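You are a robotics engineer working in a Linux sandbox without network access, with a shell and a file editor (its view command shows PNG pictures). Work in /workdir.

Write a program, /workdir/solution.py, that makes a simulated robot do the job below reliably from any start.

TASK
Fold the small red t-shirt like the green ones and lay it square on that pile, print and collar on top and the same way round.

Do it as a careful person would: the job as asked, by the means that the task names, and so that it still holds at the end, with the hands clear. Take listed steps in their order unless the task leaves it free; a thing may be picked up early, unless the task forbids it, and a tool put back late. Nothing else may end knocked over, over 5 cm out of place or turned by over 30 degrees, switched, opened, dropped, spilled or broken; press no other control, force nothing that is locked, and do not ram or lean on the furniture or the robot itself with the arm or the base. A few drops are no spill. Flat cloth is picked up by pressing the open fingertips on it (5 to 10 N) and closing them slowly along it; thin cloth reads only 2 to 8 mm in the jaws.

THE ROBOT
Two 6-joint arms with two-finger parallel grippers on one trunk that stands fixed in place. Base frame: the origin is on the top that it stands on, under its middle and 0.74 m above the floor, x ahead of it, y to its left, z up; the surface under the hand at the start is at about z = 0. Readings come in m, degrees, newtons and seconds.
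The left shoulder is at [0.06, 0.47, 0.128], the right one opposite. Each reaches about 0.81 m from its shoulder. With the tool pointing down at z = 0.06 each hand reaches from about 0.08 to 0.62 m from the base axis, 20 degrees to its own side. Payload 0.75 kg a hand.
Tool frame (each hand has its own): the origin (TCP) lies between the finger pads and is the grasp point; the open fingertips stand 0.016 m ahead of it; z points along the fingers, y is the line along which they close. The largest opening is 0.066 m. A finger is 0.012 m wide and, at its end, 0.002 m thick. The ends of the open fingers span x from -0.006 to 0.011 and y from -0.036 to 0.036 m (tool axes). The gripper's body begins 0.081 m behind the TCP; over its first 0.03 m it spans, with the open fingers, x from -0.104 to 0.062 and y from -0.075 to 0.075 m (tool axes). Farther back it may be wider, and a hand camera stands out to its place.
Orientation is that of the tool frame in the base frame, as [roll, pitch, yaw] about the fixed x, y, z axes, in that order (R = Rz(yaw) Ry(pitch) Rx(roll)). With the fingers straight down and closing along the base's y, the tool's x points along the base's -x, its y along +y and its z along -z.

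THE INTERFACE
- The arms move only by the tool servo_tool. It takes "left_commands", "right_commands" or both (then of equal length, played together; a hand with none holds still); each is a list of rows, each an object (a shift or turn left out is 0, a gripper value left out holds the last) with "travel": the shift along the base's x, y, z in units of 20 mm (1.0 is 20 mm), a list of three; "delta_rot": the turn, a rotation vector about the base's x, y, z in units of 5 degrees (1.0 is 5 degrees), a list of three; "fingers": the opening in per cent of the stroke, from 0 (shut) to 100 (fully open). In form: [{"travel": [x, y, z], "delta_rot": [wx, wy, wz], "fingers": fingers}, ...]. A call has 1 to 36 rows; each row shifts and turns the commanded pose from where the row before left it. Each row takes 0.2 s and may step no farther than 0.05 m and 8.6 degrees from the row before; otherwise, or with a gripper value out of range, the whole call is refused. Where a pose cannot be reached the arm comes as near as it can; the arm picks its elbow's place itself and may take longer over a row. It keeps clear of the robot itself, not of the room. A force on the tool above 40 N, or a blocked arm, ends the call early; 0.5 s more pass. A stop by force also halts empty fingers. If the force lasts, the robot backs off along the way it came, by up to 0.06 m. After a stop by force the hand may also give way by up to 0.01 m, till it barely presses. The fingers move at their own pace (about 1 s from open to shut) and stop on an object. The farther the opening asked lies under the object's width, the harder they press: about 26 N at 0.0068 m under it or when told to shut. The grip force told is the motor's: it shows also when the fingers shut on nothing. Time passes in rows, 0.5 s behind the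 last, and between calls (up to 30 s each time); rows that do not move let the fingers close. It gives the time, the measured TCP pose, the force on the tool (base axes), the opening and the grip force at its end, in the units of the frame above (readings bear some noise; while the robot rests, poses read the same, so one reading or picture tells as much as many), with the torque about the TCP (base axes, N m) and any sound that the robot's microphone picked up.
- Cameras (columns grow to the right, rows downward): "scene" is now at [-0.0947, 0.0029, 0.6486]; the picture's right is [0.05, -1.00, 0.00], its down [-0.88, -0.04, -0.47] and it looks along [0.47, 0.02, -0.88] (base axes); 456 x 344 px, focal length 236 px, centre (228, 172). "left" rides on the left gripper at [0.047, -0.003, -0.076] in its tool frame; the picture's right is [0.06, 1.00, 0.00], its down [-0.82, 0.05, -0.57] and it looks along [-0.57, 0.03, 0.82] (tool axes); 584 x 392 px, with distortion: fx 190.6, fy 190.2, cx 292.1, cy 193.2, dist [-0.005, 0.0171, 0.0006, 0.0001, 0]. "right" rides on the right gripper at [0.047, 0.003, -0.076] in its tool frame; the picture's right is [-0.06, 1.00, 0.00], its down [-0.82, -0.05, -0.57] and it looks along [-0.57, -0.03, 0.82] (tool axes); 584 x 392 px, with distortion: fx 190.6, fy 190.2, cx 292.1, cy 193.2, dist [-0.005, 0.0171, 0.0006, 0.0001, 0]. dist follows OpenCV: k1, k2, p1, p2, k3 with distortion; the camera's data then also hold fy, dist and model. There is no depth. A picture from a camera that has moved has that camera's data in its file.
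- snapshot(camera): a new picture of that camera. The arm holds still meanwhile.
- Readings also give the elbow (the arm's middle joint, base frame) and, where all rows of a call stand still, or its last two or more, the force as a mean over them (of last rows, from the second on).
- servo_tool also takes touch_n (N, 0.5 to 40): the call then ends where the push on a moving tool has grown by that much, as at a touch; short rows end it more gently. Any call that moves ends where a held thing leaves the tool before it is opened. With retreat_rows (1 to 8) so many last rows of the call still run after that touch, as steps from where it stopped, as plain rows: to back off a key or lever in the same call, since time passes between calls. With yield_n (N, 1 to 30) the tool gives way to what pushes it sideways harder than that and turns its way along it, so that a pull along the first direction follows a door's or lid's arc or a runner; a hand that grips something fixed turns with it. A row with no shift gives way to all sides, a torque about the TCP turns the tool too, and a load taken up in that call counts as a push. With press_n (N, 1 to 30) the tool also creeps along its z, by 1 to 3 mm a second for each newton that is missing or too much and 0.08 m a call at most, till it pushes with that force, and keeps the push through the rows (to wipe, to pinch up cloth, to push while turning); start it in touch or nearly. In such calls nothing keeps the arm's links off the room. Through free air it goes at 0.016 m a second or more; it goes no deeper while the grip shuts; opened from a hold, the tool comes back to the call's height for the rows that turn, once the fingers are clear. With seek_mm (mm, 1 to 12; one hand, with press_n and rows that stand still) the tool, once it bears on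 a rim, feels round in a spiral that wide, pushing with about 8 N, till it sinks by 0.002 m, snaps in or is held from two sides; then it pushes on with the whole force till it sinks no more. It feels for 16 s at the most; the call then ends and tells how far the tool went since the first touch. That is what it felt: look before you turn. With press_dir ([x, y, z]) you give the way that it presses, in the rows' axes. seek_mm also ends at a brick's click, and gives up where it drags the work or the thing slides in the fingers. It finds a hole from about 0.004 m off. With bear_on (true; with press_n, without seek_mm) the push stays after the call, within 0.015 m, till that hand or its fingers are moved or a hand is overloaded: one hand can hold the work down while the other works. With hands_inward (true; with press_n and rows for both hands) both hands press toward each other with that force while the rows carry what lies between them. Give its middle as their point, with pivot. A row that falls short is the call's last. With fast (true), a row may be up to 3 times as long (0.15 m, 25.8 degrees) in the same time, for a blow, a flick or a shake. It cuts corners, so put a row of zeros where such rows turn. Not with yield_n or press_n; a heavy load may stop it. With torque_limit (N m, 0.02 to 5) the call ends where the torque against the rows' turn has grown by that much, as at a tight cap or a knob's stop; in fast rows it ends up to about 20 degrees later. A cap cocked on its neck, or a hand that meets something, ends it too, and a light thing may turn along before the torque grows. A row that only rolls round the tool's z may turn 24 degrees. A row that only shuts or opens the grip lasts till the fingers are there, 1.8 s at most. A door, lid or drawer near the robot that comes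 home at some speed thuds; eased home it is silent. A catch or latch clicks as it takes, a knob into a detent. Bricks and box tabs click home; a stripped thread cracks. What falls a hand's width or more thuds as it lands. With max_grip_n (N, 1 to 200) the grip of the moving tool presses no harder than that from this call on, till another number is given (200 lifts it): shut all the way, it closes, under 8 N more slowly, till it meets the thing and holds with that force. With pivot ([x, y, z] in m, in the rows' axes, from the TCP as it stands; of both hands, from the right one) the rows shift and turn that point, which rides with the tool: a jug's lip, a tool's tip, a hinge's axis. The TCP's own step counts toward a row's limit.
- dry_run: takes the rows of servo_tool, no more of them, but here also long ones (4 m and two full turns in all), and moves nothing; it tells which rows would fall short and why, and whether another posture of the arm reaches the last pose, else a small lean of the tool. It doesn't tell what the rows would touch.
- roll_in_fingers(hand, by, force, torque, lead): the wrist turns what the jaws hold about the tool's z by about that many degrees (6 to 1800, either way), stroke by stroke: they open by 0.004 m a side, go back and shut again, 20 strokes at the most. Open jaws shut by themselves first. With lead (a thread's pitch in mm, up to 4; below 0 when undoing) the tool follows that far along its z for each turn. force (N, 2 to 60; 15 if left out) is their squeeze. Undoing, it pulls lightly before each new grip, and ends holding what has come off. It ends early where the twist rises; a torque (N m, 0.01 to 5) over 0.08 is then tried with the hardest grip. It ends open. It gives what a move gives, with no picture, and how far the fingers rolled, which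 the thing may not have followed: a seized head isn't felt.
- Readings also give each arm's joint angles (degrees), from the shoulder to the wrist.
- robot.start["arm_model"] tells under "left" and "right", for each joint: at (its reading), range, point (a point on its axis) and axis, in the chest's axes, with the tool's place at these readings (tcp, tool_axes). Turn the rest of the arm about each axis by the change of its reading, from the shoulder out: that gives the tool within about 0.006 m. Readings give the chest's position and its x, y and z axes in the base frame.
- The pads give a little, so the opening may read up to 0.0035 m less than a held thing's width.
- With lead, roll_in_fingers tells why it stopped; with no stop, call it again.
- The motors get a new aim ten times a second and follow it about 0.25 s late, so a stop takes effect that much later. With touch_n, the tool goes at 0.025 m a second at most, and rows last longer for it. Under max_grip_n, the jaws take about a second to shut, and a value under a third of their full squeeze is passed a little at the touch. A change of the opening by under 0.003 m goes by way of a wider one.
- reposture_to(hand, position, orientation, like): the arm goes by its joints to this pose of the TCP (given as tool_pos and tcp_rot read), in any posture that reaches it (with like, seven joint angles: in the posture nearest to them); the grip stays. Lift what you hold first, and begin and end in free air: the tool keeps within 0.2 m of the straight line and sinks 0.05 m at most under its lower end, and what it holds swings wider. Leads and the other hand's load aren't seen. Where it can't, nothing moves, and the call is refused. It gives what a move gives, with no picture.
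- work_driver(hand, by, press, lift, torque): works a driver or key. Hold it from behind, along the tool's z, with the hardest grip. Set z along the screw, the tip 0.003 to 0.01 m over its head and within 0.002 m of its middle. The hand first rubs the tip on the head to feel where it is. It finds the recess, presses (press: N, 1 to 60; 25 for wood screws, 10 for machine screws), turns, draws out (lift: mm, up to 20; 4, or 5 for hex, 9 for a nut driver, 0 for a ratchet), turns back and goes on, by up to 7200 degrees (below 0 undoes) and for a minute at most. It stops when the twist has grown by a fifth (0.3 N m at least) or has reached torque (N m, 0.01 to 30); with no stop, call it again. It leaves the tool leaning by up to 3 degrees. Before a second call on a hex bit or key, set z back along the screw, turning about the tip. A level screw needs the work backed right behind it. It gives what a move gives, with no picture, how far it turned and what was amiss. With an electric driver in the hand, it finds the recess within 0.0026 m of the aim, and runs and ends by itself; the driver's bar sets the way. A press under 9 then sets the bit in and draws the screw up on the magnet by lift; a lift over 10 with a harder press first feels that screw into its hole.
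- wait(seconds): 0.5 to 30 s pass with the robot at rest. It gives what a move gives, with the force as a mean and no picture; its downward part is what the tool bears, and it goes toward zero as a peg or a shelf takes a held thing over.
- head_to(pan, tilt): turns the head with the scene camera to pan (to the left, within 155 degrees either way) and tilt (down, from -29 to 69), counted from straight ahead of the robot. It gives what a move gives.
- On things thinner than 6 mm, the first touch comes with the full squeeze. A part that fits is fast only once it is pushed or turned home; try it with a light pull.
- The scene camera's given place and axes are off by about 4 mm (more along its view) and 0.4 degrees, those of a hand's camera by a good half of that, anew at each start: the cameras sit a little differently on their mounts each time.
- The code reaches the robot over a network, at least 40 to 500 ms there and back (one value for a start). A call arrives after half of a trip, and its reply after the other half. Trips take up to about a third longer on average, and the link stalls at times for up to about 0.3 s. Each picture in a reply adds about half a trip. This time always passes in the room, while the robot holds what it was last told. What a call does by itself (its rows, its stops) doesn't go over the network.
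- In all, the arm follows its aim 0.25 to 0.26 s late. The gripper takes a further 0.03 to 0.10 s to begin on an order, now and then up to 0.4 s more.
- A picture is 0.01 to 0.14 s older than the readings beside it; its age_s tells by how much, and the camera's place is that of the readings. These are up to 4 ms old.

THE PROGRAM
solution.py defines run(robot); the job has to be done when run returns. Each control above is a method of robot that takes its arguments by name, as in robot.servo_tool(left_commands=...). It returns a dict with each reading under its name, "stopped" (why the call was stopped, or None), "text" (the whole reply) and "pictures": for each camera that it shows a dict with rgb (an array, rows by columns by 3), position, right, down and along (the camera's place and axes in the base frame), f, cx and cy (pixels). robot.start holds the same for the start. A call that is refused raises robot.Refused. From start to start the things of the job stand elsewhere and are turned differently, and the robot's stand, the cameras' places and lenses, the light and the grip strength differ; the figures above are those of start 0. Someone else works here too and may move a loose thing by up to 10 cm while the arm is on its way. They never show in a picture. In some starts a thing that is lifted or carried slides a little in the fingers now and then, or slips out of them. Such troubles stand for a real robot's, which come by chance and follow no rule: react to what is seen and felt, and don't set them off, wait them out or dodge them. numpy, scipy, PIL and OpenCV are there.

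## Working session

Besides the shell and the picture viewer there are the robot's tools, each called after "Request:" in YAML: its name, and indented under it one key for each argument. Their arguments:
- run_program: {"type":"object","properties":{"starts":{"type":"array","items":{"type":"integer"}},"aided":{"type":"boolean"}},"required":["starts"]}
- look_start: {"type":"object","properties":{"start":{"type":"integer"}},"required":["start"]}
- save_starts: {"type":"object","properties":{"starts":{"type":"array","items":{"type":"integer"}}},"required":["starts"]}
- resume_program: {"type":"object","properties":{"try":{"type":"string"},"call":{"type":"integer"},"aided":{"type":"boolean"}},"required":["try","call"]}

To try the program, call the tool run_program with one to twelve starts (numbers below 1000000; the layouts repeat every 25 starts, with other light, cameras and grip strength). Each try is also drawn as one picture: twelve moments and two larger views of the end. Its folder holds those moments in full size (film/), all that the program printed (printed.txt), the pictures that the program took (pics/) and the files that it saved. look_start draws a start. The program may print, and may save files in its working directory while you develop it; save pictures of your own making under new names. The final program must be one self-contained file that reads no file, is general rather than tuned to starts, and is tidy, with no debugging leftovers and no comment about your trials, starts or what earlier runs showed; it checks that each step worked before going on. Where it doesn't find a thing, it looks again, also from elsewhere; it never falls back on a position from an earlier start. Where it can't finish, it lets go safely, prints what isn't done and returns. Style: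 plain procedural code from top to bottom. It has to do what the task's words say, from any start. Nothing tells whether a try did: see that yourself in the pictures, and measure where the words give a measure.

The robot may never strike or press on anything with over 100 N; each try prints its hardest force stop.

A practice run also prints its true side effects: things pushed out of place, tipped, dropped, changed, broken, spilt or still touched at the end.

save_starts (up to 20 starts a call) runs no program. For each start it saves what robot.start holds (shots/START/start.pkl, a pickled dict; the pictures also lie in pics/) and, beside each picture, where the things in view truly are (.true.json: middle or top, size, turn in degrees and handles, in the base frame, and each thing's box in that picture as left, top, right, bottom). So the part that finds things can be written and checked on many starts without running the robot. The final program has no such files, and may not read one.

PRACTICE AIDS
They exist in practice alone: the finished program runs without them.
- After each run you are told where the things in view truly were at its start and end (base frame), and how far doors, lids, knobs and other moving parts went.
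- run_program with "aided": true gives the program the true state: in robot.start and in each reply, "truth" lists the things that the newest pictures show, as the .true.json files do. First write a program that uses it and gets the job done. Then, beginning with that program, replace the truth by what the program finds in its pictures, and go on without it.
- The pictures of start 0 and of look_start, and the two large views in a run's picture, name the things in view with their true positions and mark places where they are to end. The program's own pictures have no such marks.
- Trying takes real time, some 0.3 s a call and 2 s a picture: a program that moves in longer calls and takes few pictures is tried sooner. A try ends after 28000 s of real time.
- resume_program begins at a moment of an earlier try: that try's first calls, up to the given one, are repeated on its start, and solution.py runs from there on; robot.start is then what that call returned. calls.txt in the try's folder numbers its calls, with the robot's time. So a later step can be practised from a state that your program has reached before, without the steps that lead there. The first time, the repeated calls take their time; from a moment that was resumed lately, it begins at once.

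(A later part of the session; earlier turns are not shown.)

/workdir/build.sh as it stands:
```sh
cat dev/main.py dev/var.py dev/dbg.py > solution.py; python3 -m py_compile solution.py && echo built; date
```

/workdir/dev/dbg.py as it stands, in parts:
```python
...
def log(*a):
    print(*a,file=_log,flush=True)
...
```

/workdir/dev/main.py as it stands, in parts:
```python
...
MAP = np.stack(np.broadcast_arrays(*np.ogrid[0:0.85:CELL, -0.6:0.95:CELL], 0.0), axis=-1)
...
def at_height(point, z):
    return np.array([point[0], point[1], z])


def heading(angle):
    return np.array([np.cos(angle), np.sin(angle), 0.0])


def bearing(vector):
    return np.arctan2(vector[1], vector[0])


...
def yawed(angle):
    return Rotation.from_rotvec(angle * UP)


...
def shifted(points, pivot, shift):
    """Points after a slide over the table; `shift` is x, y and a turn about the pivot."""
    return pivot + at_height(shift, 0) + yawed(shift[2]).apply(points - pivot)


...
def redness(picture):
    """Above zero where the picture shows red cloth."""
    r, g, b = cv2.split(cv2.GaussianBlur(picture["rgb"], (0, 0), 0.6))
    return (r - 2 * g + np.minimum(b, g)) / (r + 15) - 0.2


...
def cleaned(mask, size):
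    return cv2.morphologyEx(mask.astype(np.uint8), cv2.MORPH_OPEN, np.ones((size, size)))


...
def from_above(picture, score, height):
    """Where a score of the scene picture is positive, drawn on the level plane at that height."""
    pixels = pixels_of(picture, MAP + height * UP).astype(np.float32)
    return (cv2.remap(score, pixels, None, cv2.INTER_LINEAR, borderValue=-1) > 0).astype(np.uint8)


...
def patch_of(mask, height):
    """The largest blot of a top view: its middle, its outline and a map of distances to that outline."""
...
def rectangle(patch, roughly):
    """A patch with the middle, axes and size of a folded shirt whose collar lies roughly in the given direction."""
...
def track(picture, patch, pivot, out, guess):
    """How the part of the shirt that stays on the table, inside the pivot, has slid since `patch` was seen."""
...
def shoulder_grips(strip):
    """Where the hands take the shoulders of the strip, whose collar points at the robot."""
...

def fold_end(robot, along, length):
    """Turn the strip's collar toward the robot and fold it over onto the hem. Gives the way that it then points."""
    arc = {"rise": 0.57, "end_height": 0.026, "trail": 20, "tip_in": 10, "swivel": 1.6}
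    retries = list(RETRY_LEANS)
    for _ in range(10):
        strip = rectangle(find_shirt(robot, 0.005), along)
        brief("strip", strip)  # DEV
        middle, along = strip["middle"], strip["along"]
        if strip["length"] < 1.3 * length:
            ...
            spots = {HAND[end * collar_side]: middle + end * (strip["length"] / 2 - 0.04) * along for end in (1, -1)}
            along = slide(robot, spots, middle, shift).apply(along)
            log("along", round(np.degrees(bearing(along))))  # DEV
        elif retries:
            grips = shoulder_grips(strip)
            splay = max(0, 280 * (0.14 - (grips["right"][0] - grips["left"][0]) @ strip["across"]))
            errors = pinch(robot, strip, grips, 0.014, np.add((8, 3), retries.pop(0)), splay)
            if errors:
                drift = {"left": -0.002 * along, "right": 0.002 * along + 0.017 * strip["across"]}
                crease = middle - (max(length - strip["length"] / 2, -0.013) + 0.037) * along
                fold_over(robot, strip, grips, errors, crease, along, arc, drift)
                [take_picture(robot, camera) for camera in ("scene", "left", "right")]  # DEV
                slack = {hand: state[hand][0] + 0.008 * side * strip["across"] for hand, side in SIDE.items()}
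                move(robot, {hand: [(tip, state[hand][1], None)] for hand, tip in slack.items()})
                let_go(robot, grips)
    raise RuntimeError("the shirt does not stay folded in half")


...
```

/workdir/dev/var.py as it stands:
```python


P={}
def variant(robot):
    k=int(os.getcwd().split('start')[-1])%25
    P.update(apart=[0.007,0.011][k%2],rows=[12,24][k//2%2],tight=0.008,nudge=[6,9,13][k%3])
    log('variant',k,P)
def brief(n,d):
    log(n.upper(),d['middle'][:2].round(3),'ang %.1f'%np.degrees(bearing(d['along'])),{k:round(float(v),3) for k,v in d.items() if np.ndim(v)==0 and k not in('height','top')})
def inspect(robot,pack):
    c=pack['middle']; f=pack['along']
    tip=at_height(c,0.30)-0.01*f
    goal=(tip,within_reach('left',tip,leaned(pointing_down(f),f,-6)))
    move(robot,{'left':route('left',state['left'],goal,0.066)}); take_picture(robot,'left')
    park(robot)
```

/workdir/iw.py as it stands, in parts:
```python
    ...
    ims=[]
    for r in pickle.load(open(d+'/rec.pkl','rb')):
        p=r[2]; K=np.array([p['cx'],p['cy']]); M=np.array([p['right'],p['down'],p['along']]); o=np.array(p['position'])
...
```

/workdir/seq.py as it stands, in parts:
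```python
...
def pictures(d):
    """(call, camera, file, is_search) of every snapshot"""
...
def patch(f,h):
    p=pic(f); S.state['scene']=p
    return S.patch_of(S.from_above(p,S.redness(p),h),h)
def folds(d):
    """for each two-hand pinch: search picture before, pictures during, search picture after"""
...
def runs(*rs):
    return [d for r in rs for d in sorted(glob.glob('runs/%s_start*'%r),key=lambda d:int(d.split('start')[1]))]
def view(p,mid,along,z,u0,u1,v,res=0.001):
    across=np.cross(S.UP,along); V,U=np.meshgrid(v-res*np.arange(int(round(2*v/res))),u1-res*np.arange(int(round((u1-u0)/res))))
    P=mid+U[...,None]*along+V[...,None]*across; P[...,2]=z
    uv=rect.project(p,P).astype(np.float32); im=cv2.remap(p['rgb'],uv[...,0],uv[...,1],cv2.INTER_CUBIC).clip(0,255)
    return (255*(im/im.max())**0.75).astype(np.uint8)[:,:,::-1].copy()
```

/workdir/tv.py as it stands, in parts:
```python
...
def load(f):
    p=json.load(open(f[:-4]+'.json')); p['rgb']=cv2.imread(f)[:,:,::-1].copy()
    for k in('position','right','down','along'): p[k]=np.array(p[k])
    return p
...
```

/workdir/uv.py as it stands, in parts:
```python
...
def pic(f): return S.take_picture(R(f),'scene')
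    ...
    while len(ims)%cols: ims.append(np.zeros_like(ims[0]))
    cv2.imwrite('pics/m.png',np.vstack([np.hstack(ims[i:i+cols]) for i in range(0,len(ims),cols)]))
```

View /workdir/pics/u051.png

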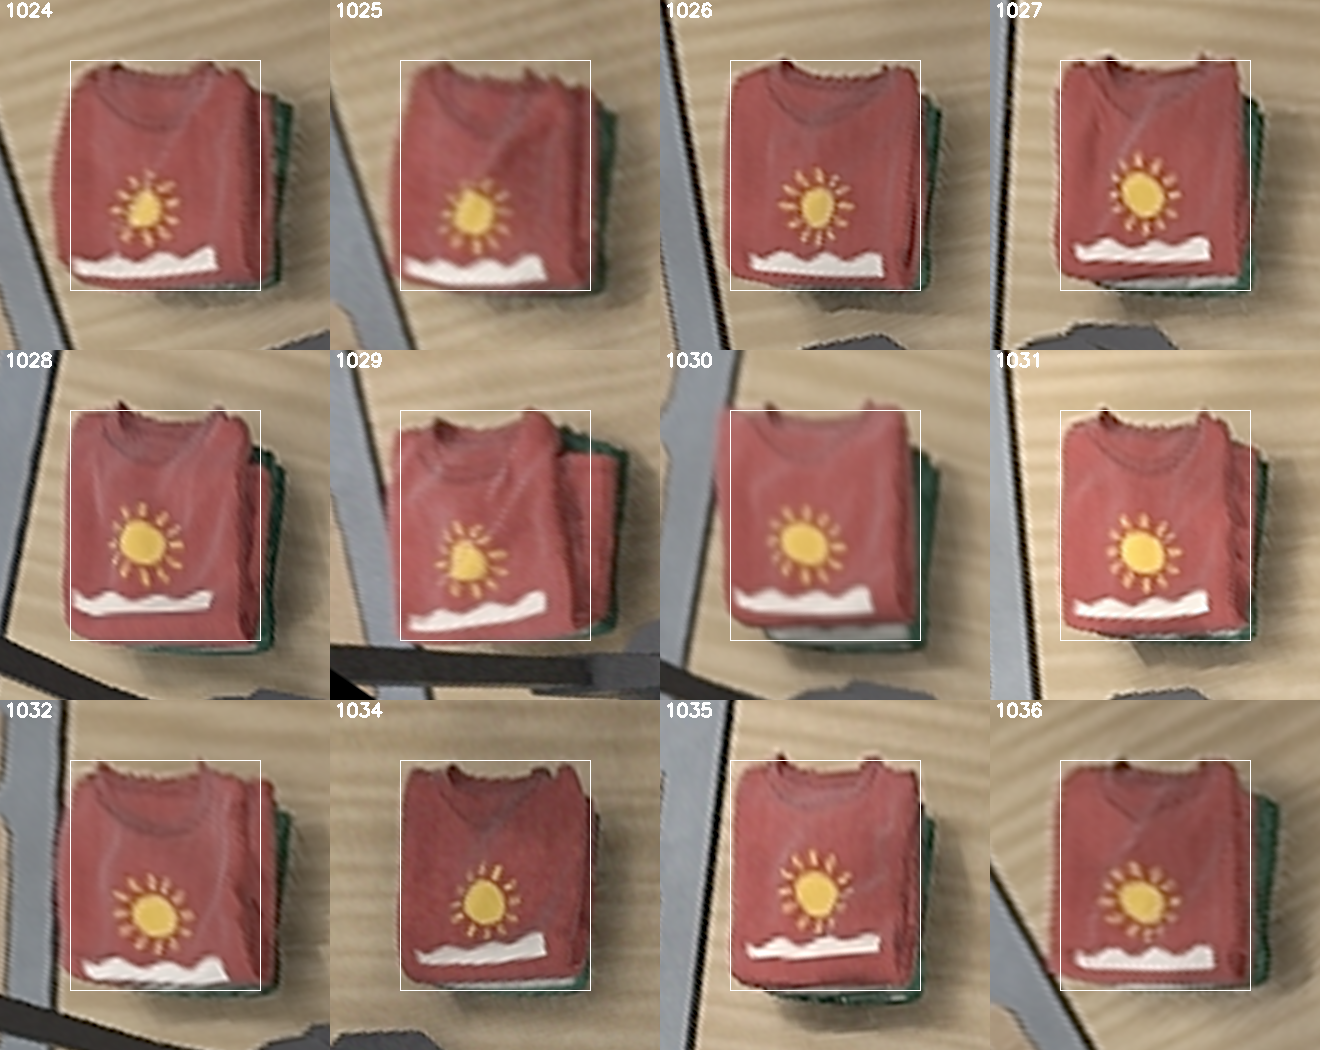

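View /workdir/pics/w051.png

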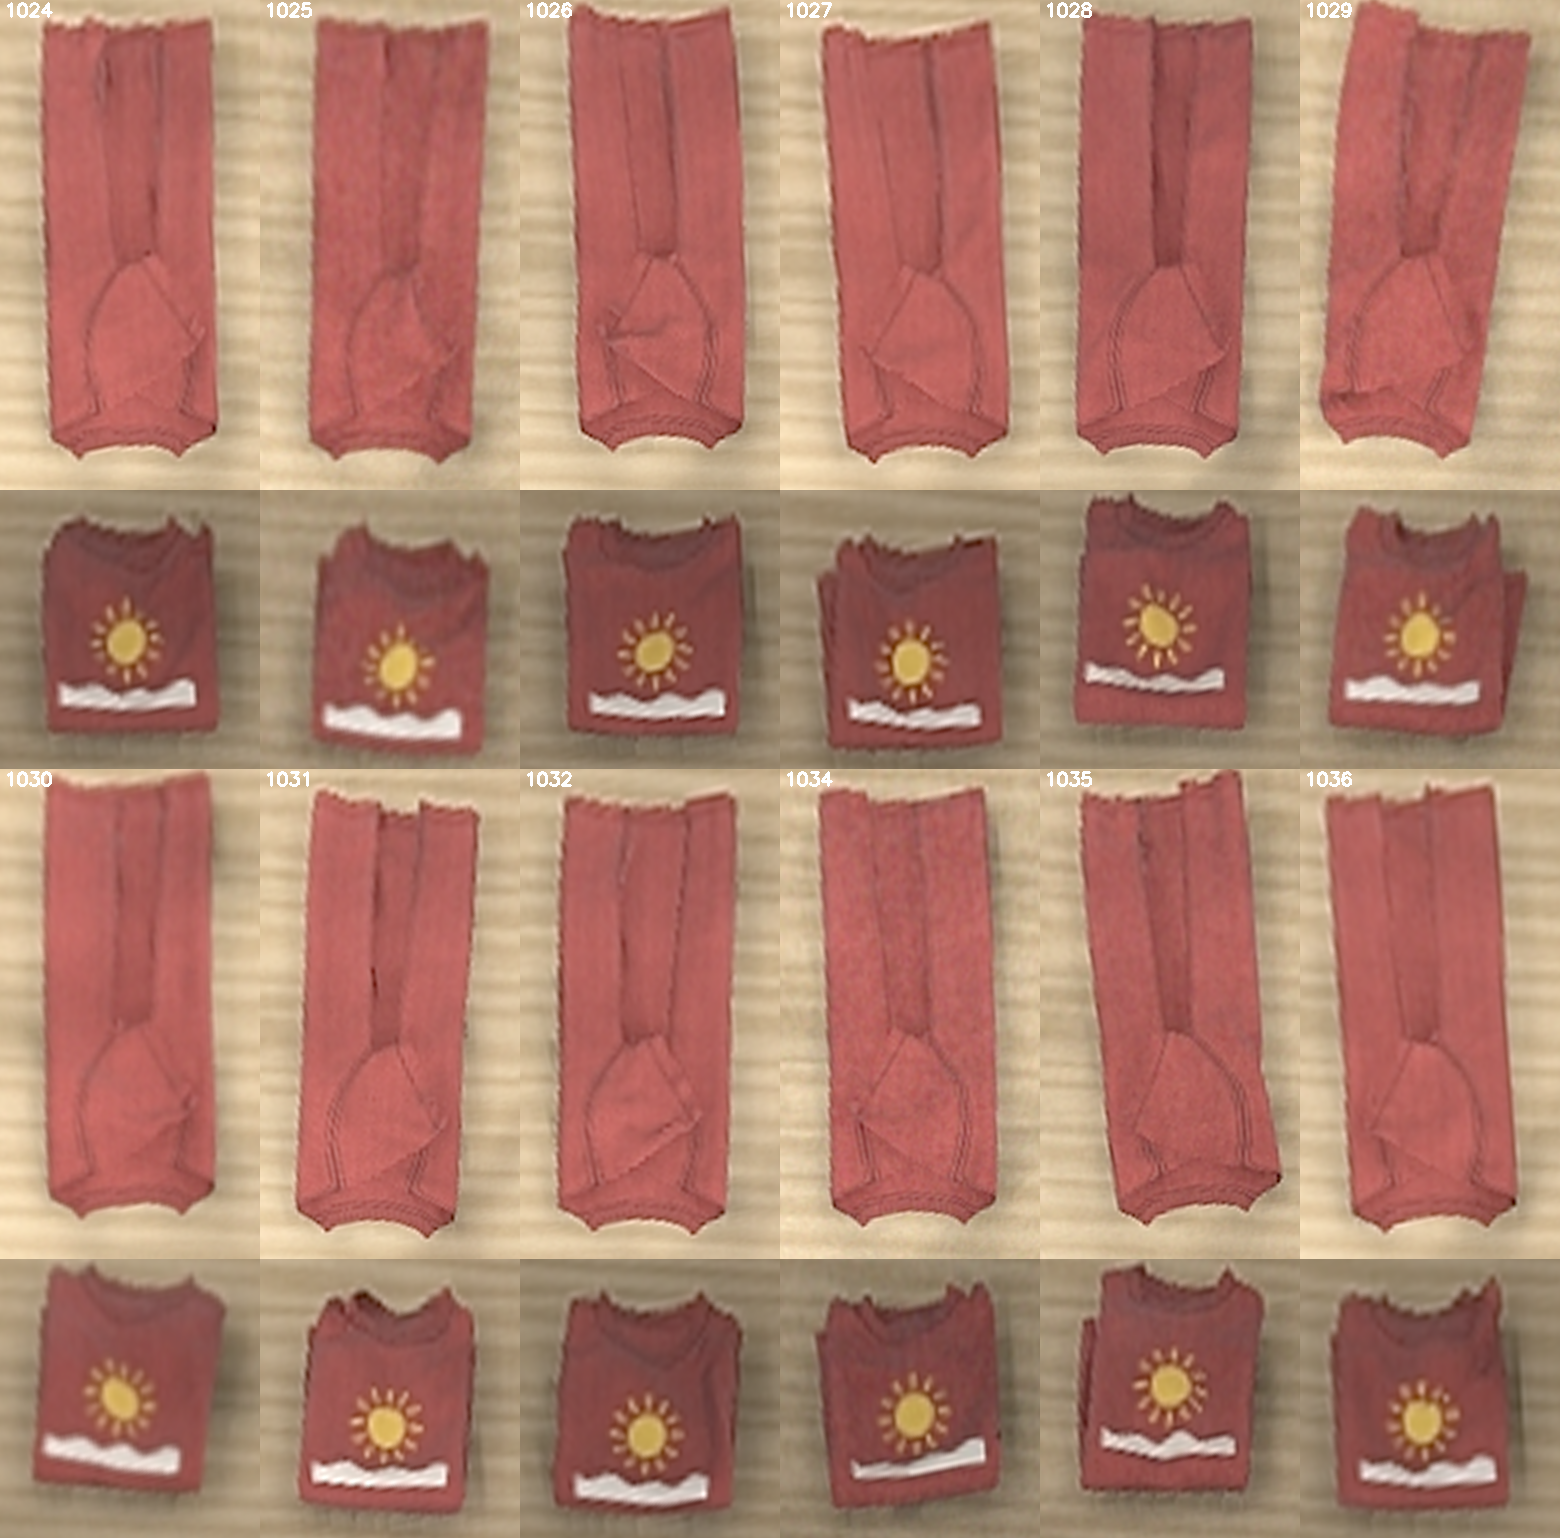

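```bash
cd /workdir && ls runs | cut -d_ -f1 | sort -u | tail -16 | tr '\n' ' '; cat > ho.py <<'EOF'
from seq import *
ims=[]
for d in runs(*sys.argv[1].split(',')):
    s=d.split('start')[1]
    if sys.argv[2:] and s not in sys.argv[2:]: continue
    b,dur,a=folds(d)[-1]
    held=[p for p in dur if p[1]=='scene'][-1]
    im=np.vstack([view(pic(f),np.zeros(3),S.heading(0),0.015,0.38,0.66,0.135,0.00104) for f in (held[2],a[2])])
    cv2.putText(im,s,(4,16),0,0.6,(255,255,255),2); ims.append(im)
while len(ims)>6 and len(ims)%6: ims.append(0*ims[0])
cv2.imwrite('pics/m.png',np.vstack([np.hstack(ims[i:i+6]) for i in range(0,len(ims),6)]))
EOF
python3 ho.py 045; head -c 1200 uv.py
```

```text
036 037 038 039 040 041 042 043 044 045 046 047 048 049 050 051 import sys,glob,json,numpy as np,cv2,rect,re,os
# end views of runs made with the final build
src=''.join(l for l in open('dev/main.py') if not l.rstrip().endswith('# DEV'))
import types; S=types.ModuleType('S'); exec(src,S.__dict__)
class R:
    def __init__(s,f): s.f=f
    def snapshot(s,camera):
        j=json.load(open(s.f.replace('.png','.json')))
        p={k:(np.array(v) if isinstance(v,list) else v) for k,v in j.items()}
        p['rgb']=cv2.imread(s.f)[:,:,::-1]
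        return {'pictures':{camera:p}}
def pic(f): return S.take_picture(R(f),'scene')
if __name__=='__main__':
    cols=int(sys.argv[1]); ims=[]
    for d in sorted(glob.glob('runs/%s_start*'%sys.argv[2]),key=lambda d:int(d.split('start')[1])):
        fs=sorted(glob.glob(d+'/pics/*_scene.png'))
        pile=next(g for g in (S.green_pile(pic(f)) for f in fs[1:]) if g)
        p=pic(fs[-1]); pack=S.folded_shirt(p,pile['along'],S.PILE_TOP)
        sh=S.shift_onto(pack,pile)
        print(d[5:],'along %d across %d ang %.1f | L %d/%d W %d/%d'%(-1000*sh@pile['along'],-1000*sh@pile['across'],-np.degrees(sh[2]),1000*pack['length'],1000*pile['length'],1000*pack['width'],1000*pile['width']),open(d+'/printed.txt').read().st
```

View /workdir/pics/m.png

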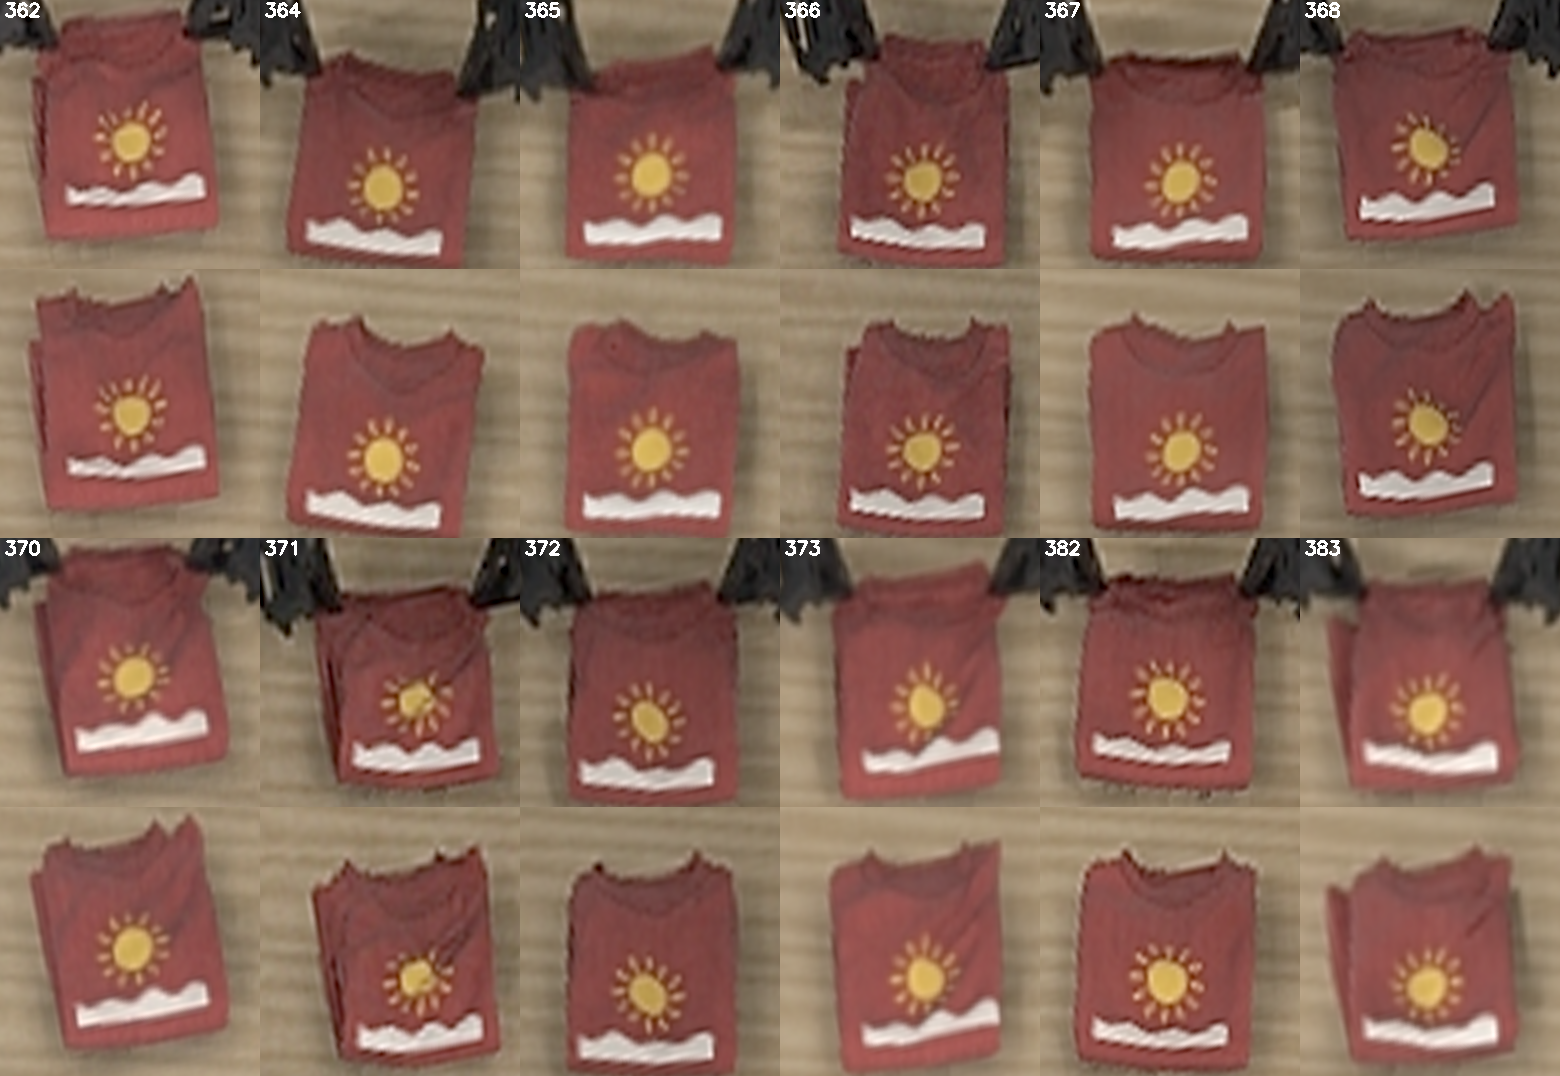

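```bash
cd /workdir && cat > hp.py <<'EOF'
from seq import *
import pickle
ims=[]; T=[]
for d in runs(*sys.argv[1].split(',')):
    s=d.split('start')[1]
    b,dur,a=folds(d)[-1]
    sc=[p for p in dur if p[1]=='scene']
    if len(sc)<3: continue
    strip=S.rectangle(patch(b[2],0.005),S.heading(np.pi)); al=strip['along']; mid=strip['middle']
    crease=mid-0.03*al
    sh=S.track(pic(sc[1][2]),strip,crease,al,0.005*al)
    out=S.shifted(strip['outline'],crease,sh); fw=-S.yawed(sh[2]).apply(al); lf=np.cross(S.UP,fw)
    u=out@fw; end=out[(u>u.max()-0.09)&(u<u.max()-0.03)]@lf; c0=(end[end>end.mean()].mean()+end[end<end.mean()].mean())/2
    def top(f,h):
        p=pic(f); o=S.patch_of(S.from_above(p,S.redness(p),h),h)['outline']; v=o[o@fw>(o@fw).max()-0.035]@lf
        return (v.min()+v.max())/2-c0,np.ptp(v)
    h=top(sc[-1][2],0.028); r=top(a[2],0.015)
    rec={x[0]:x for x in pickle.load(open(d+'/rec.pkl','rb'))}
    def tr(n):
        t=[t for t in rec[n][4] if 'red' in t['name']][0]; return t
    t0,t1,t2=tr(sc[1][0]),tr(sc[-1][0]),tr(a[0]); t3=tr([p for p in pictures(d) if p[1]=='scene'][-1][0])
    if not T: print(t0)
    key=[k for k in t0 if 'corner' in k][0]; nk=[k for k in t0 if 'top' in k and np.size(t0[k])==3][0]
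    hem=lambda t:np.mean(t[key][:2],axis=0)
    T.append([int(s),*1000*np.array([h[0],h[1],r[0],np.array(t2[nk])@lf-c0,(hem(t1)-hem(t0))@lf,c0-S.shifted(mid,crease,sh)@lf]),np.degrees(S.bearing(fw))])
T=np.array(T); np.set_printoptions(suppress=True,linewidth=200)
print('held, heldwidth, released, true neck, hem moved, hem centre off axis, angle'); print(T[-12:].round().astype(int))
print(len(T),T.mean(0).round(1)[1:],T.std(0).round(1)[1:]); print(np.corrcoef(T[:,1:].T).round(2))
EOF
python3 hp.py 042,043,044,045 2>&1 | cut -c1-700
```

```text
Traceback (most recent call last):
  File "/workdir/hp.py", line 6, in <module>
    b,dur,a=folds(d)[-1]
            ~~~~~^^^
  File "/workdir/seq.py", line 16, in folds
    P=pictures(d); out=[]; cur=[]; last=None
  File "/workdir/seq.py", line 8, in pictures
    out.append((i+1,fs[k].split('_')[-1][:-4],fs[k],parked)); k+=1
                    ~~^^^
IndexError: list index out of range
```

```bash
cd /workdir && for r in 038 039 040 042 043 044 045; do echo -n "$r:$(ls -d runs/${r}_* | wc -l) "; done; echo; sed -i 's/^    b,dur,a=folds(d)\[-1\]/    try: b,dur,a=folds(d)[-1]\n    except Exception: continue/' hp.py; python3 hp.py 042,043,044,045 2>&1 | cut -c1-500
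```

```text
038:1 039:12 040:12 042:1 043:12 044:2 045:12 
{'name': 'small red t-shirt', 'centre': [0.346, -0.008, 0.006], 'corners': [[0.17, 0.076, 0.01], [0.144, -0.061, 0.017], [0.576, -0.097, 0.011], [0.575, 0.08, 0.013]], 'top_z': 0.022, 'own_corners': [[0.558, 0.004, 0.009], [0.566, -0.05, 0.014], [0.233, 0.019, 0.016], [0.239, -0.047, 0.017]], 'lies_open': 0.52, 'neck': [0.15, -0.006, 0.005]}
Traceback (most recent call last):
  File "/workdir/hp.py", line 24, in <module>
    key=[k for k in t0 if 'corner' in k][0]; nk=[k for k in t0 if 'top' in k and np.size(t0[k])==3][0]
                                                ~~~~~~~~~~~~~~~~~~~~~~~~~~~~~~~~~~~~~~~~~~~~~~~~~~~^^^
IndexError: list index out of range
```

```bash
cd /workdir && sed -i "s/^    key=\[k for.*/    key='own_corners'; nk='neck'/; /if not T: print(t0)/d" hp.py; python3 hp.py 039,040,043,045 2>&1 | cut -c1-500
```

```text
held, heldwidth, released, true neck, hem moved, hem centre off axis, angle
[[362  -8 167  -9  -5   3   0   5]
 [364   9 156  -3 -14  -3  -1   0]
 [365 -11 148  -2 -10  -3   0  -1]
 [366  -8 142  -1   2  -1   0  -1]
 [367   2 174   0  -4   0   0  -1]
 [368   1 180  -3 -12   4  -4   2]
 [370  -2 162   1   5  11   0   1]
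 [371   1 176  -7   4   5   0  -1]
 [372  -2 162  -1   8   0  -1   0]
 [373  -7 172  -1  -8   5   0   0]
 [382  -4 170   0  -7  -2  -1   0]
 [383  -2 175  -4 -19   2   1   2]]
48 [ -3.7 177.2  -3.3  -3.1   0.3  -0.7   0.1] [ 6.9 15.6  6.4 13.4  3.5  2.2  1.8]
[[ 1.    0.06  0.41 -0.09  0.11 -0.18  0.14]
 [ 0.06  1.   -0.38 -0.27 -0.05 -0.26  0.04]
 [ 0.41 -0.38  1.    0.56  0.32  0.16 -0.23]
 [-0.09 -0.27  0.56  1.    0.3  -0.06  0.08]
 [ 0.11 -0.05  0.32  0.3   1.   -0.02 -0.03]
 [-0.18 -0.26  0.16 -0.06 -0.02  1.   -0.24]
 [ 0.14  0.04 -0.23  0.08 -0.03 -0.24  1.  ]]
```

```bash
cd /workdir && cat > hq.py <<'EOF'
from seq import *
ims=[]
for d in runs(*sys.argv[1].split(',')):
    s=d.split('start')[1]
    if sys.argv[2:] and s not in sys.argv[2:]: continue
    b,dur,a=folds(d)[-1]
    sc=[p for p in dur if p[1]=='scene']
    strip=S.rectangle(patch(b[2],0.005),S.heading(np.pi)); al=strip['along']; crease=strip['middle']-0.03*al
    sh=S.track(pic(sc[1][2]),strip,crease,al,0.005*al); out=S.shifted(strip['outline'],crease,sh)
    print(s,(sh*[1000,1000,57.3]).round(1))
    L=[]
    for f in (sc[1][2],a[2]):
        im=view(pic(f),np.zeros(3),S.heading(0),0.005,0.38,0.66,0.135,0.00104)
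        for q in out[::3]: cv2.circle(im,(int((0.135-q[1])/0.00104),int((0.66-q[0])/0.00104)),1,(255,255,0),-1)
        L.append(im)
    im=np.vstack(L); cv2.putText(im,s,(4,16),0,0.6,(255,255,255),2); ims.append(im)
cv2.imwrite('pics/m.png',np.hstack(ims))
EOF
python3 hq.py 045,046,051 364 371 383 1012 1029 1035
```

```text
364 [-14.3  -0.9   1. ]
371 [-13.4  -3.4   0.7]
383 [-9.1 -0.  -0.4]
1012 [-5.8 -0.1 -0.8]
1029 [-14.8   1.1   1.2]
1035 [-10.6   0.8  -0.1]
```

View /workdir/pics/m.png

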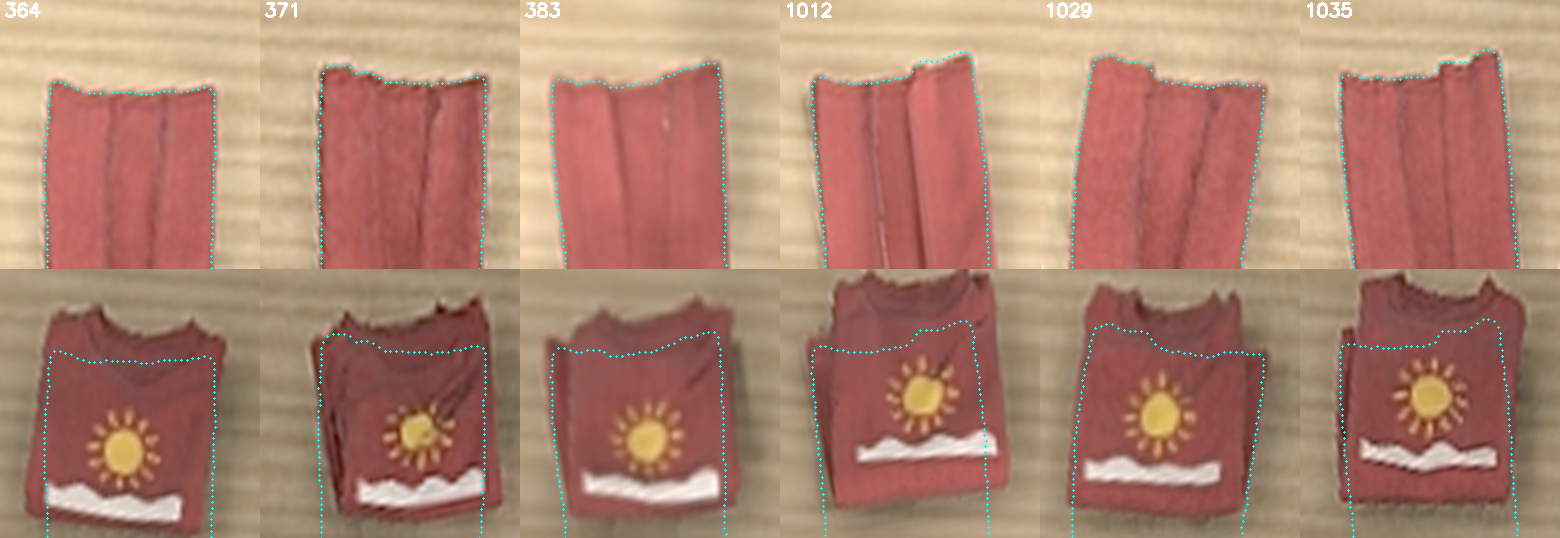

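```bash
cd /workdir && cat > hp.py <<'EOF'
from seq import *
import pickle
ims=[]; T=[]
for d in runs(*sys.argv[1].split(',')):
    s=d.split('start')[1]
    try: b,dur,a=folds(d)[-1]
    except Exception: continue
    sc=[p for p in dur if p[1]=='scene']
    strip=S.rectangle(patch(b[2],0.005),S.heading(np.pi)); al=strip['along']; mid=strip['middle']
    crease=mid-0.03*al
    sh=S.track(pic(sc[1][2]),strip,crease,al,0.005*al)
    out=S.shifted(strip['outline'],crease,sh); fw=-S.yawed(sh[2]).apply(al); lf=np.cross(S.UP,fw)
    u=out@fw; end=out[(u>u.max()-0.05)]@lf; c0=(end.min()+end.max())/2
    def top(f,m):
        p=pic(f); o=S.patch_of(S.from_above(p,S.redness(p),0.005),0.005)['outline']; v=o[o@fw>u.max()+m]@lf
        if len(v)<5: return np.nan,0,0
        return (v.min()+v.max())/2-c0,np.ptp(v),(o@fw).max()-u.max()
    def fingers(f):
        p=pic(f); dark=S.cleaned(S.from_above(p,55-p['rgb'].max(axis=2),0.026)&(S.from_above(p,-S.redness(p),0.026)),2)
        q=S.MAP[dark>0]; q=q[(np.abs(q@fw-u.max()-0.01)<0.06)]@lf-c0
        q=q[np.abs(q)>0.03]
        return (q[q>0].min()+q[q<0].max())/2,q[q>0].min()-q[q<0].max()
    held=len(sc)>2
    h=top(sc[-1][2],0.008) if held else (0,0,0); r=top(a[2],0.006); g=fingers(sc[-1][2]) if held else (0,0)
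    G=S.shoulder_grips(strip); gm=S.shifted((G['left'][0]+G['right'][0])/2,crease,sh)@lf-c0
    sv=out[u<u.min()+0.06]@lf
    T.append([int(s),*1000*np.array([h[0],h[1],h[2],g[0],g[1],r[0],r[1],gm,(sv.min()+sv.max())/2-c0]),np.degrees(S.bearing(fw))])
T=np.array(T); np.set_printoptions(suppress=True,linewidth=200); np.save('dev/hp.npy',T)
print('held, w, beyond, fingers, w, released, w, grip mid, shoulder mid, angle'); print(np.nan_to_num(T[-int(sys.argv[2]):]).round().astype(int))
T=T[T[:,7]>145]; print(len(T),T.mean(0).round(1)[1:],T.std(0).round(1)[1:]); print(np.corrcoef(T[:,1:].T).round(2)[5])
EOF
python3 hp.py 039,040,043,045 12 2>&1 | cut -c1-300;  python3 -W ignore hp.py 046,051 24 2>&1 | cut -c1-300
```

```text
held, w, beyond, fingers, w, released, w, grip mid, shoulder mid, angle
[[362 -10 175  48 -10 139 -10 173   1   1   5]
 [364  10 158  38   4 142  -3 184   2   2   0]
 [365 -18 140  35  -5 124  -1 170   2   1  -1]
 [366  -9 150  54  -3 114  -3 166   1   0  -1]
 [367   1 180  29   6 150   0 182   7   5  -1]
 [368  -1 186  33  10 150  -6 181   1   1   2]
 [370  -1 170  59   5 134   3 166   1   1   1]
 [371  -2 176  29   0 136  -9 158   1   1  -1]
 [372  -1 166  35   2 132  -2 160   2   2   0]
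 [373  -5 182  61  -4 148   0 176   2   2   0]
 [382  -3 174  38   1 142   0 176   2   1   0]
 [383 -16 152  35 -11 130 -21 158   0   1   2]]
46 [ -6.6 180.5  41.5   0.  148.5  -4.8 184.4   1.7   1.2   0.2] [10.  19.6 11.   7.5 15.9  6.4 13.5  3.2  2.9  1.8]
[ 0.45 -0.11  0.08  0.62 -0.21  1.   -0.12  0.5   0.43 -0.21]
held, w, beyond, fingers, w, released, w, grip mid, shoulder mid, angle
[[1012    0    0    0    0    0  -24  170  -12  -10    4]
 [1013    0    0    0    0    0   -9  162   -5   -4    1]
 [1014    0    0    0    0    0   -1  182    1    2    1]
 [1015    0    0    0    0    0   -4  182    3    3    0]
 [1016    0    0    0    0    0   -8  166    0    0   -2]
 [1017    0    0    0    0    0    2  184    4    4    0]
 [1018    0    0    0    0    0   -7  178    3    3    1]
 [1019    0    0    0    0    0  -13  165    2    1    1]
 [1020    0    0    0    0    0    2  182    2    2    1]
 [1021    0    0    0    0    0   -3  166    2    1    0]
 [1022    0    0    0    0    0   -5  176    0    0    1]
 [1023    0    0    0    0    0   -2  181    6    4    3]
 [1024    0    0    0    0    0   -3  172    1    2    2]
 [1025    0    0    0    0    0   -1  166    0    1   -1]
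 [1026    0    0    0    0    0   -4  182    0    0    1]
 [1027    0    0    0    0    0   -8  166   -1   -1    2]
 [1028    0    0    0    0    0   -2  172    1    1   -1]
 [1029    0    0    0    0    0   17  161    6    5   -5]
 [1030    0    0    0    0    0   -9  182    2    1    1]
 [1031    0    0    0    0    0   -2  166    1    0   -2]
 [1032    0    0    0    0    0   -3  176    1    2    0]
 [1034    0    0    0    0    0   -9  176    1    1    2]
 [1035    0    0    0    0    0  -23  171   -4   -3    5]
 [1036    0    0    0    0    0   -6  176    0   -1    3]]
24 [  0.    0.    0.    0.    0.   -5.2 173.4   0.5   0.5   0.7] [0.  0.  0.  0.  0.  7.9 7.2 3.6 3.  2.1]
[  nan   nan   nan   nan   nan  1.    0.06  0.77  0.78 -0.74]
```

```bash
cd /workdir && python3 -W ignore hp.py 036,037,039,040,041,043,045,046,051 1 >/dev/null 2>&1; python3 - <<'EOF'
import numpy as np
np.set_printoptions(suppress=True,linewidth=200)
T=np.load('/workdir/dev/hp.npy'); T=T[T[:,7]>145]
for name,U in (('all',T),('last48',T[-48:])):
  y=U[:,6]
  for cols in ([],[8],[9],[10],[8,10],[9,10]):
    A=np.c_[np.ones(len(U)),U[:,cols]]; c=np.linalg.lstsq(A,y,rcond=None)[0]; r=y-A@c
    se=np.sqrt(np.diag(np.linalg.inv(A.T@A)))*r.std()
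    print(name,len(U),cols,c.round(2),'se',se.round(2),'sd %.1f'%r.std(),'n>12:',(abs(r)>12).sum())
print(T[np.abs(T[:,10])>3][:,[0,6,8,9,10]].round().astype(int).T)
print(T[np.abs(T[:,6]+5)>11][:,[0,6,8,9,10,4]].round().astype(int).T)
EOF
```

```text
all 81 [] [-5.42] se [0.8] sd 7.2 n>12: 6
all 81 [8] [-6.85  1.3 ] se [0.68 0.19] sd 5.8 n>12: 3
all 81 [9] [-6.62  1.44] se [0.69 0.23] sd 5.9 n>12: 4
all 81 [10] [-4.67 -1.73] se [0.72 0.34] sd 6.3 n>12: 6
all 81 [8, 10] [-6.09  1.09 -1.24] se [0.64 0.18 0.3 ] sd 5.3 n>12: 1
all 81 [9, 10] [-5.86  1.23 -1.36] se [0.64 0.21 0.3 ] sd 5.3 n>12: 2
last48 48 [] [-4.44] se [1.] sd 6.9 n>12: 4
last48 48 [8] [-5.94  1.56] se [0.78 0.25] sd 5.1 n>12: 2
last48 48 [9] [-5.89  1.89] se [0.78 0.31] sd 5.2 n>12: 2
last48 48 [10] [-3.37 -1.98] se [0.82 0.37] sd 5.5 n>12: 3
last48 48 [8, 10] [-4.87  1.17 -1.28] se [0.74 0.24 0.34] sd 4.5 n>12: 1
last48 48 [9, 10] [-4.81  1.42 -1.32] se [0.73 0.29 0.33] sd 4.5 n>12: 1
[[ 313 1002 1004 1010 1004 1010  362 1012 1023 1029 1035 1036]
 [  -4  -15    2  -21   -3  -10  -10  -24   -2   17  -23   -6]
 [  14    0    0   -8    2   -1    1  -12    6    6   -4    0]
 [  14    0    0   -6    0   -1    1  -10    4    5   -3   -1]
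 [   4    3   -6    4   -6    5    5    4    3   -5    5    3]]
[[ 313  343 1008 1010  383 1012 1029 1035]
 [ -22  -17  -17  -21  -21  -24   17  -23]
 [  -6   -7    0   -8    0  -12    6   -4]
 [  -5   -6    0   -6    1  -10    5   -3]
 [   2    0    2    4    2    4   -5    5]
 [ -24  -14    0    0  -11    0    0    0]]
```

```bash
cd /workdir && python3 - <<'EOF'
s=open('dev/main.py').read()
s=s.replace('''def fold_end(robot, along, length):''','''def landing_offset(strip, grips):
    """How far to the right the shoulders must go on their way over to land on the hem, if the strip is askew."""
    reach = strip["outline"] @ strip["along"]
    hem = strip["outline"][reach < reach.min() + 0.05] @ strip["across"]
    between = np.mean([edge for edge, _, _ in grips.values()], axis=0) @ strip["across"]
    return np.clip((hem.min() + hem.max()) / 2 - between + 0.07 * strip["along"][1], -0.02, 0.02)


def fold_end(robot, along, length):''')
s=s.replace('''                drift = {"left": -0.002 * along, "right": 0.002 * along + 0.017 * strip["across"]}
''','''                aside = landing_offset(strip, grips)
                log("ASIDE", round(1000 * aside, 1))  # DEV
                drift = {"left": (aside + 0.003) * strip["across"] - 0.002 * along,
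                         "right": (aside + 0.020) * strip["across"] + 0.002 * along}
''')
open('dev/main.py','w').write(s)
d=open('dev/dbg.py').read()
d=d.replace("tip=at_height(c,0.30)-0.01*f","tip=at_height(c,0.30)+0.005*f").replace("f,-6)","f,-9)")
open('dev/dbg.py','w').write(d)
EOF
diff dev/main.py dev/main_045.py; sh build.sh
```

```text
784,791d783
< def landing_offset(strip, grips):
<     """How far to the right the shoulders must go on their way over to land on the hem, if the strip is askew."""
<     reach = strip["outline"] @ strip["along"]
<     hem = strip["outline"][reach < reach.min() + 0.05] @ strip["across"]
<     between = np.mean([edge for edge, _, _ in grips.values()], axis=0) @ strip["across"]
<     return np.clip((hem.min() + hem.max()) / 2 - between + 0.07 * strip["along"][1], -0.02, 0.02)
< 
< 
813,816c805
<                 aside = landing_offset(strip, grips)
<                 log("ASIDE", round(1000 * aside, 1))  # DEV
<                 drift = {"left": (aside + 0.003) * strip["across"] - 0.002 * along,
<                          "right": (aside + 0.020) * strip["across"] + 0.002 * along}
---
>                 drift = {"left": -0.002 * along, "right": 0.002 * along + 0.017 * strip["across"]}
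built
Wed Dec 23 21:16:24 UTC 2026
```

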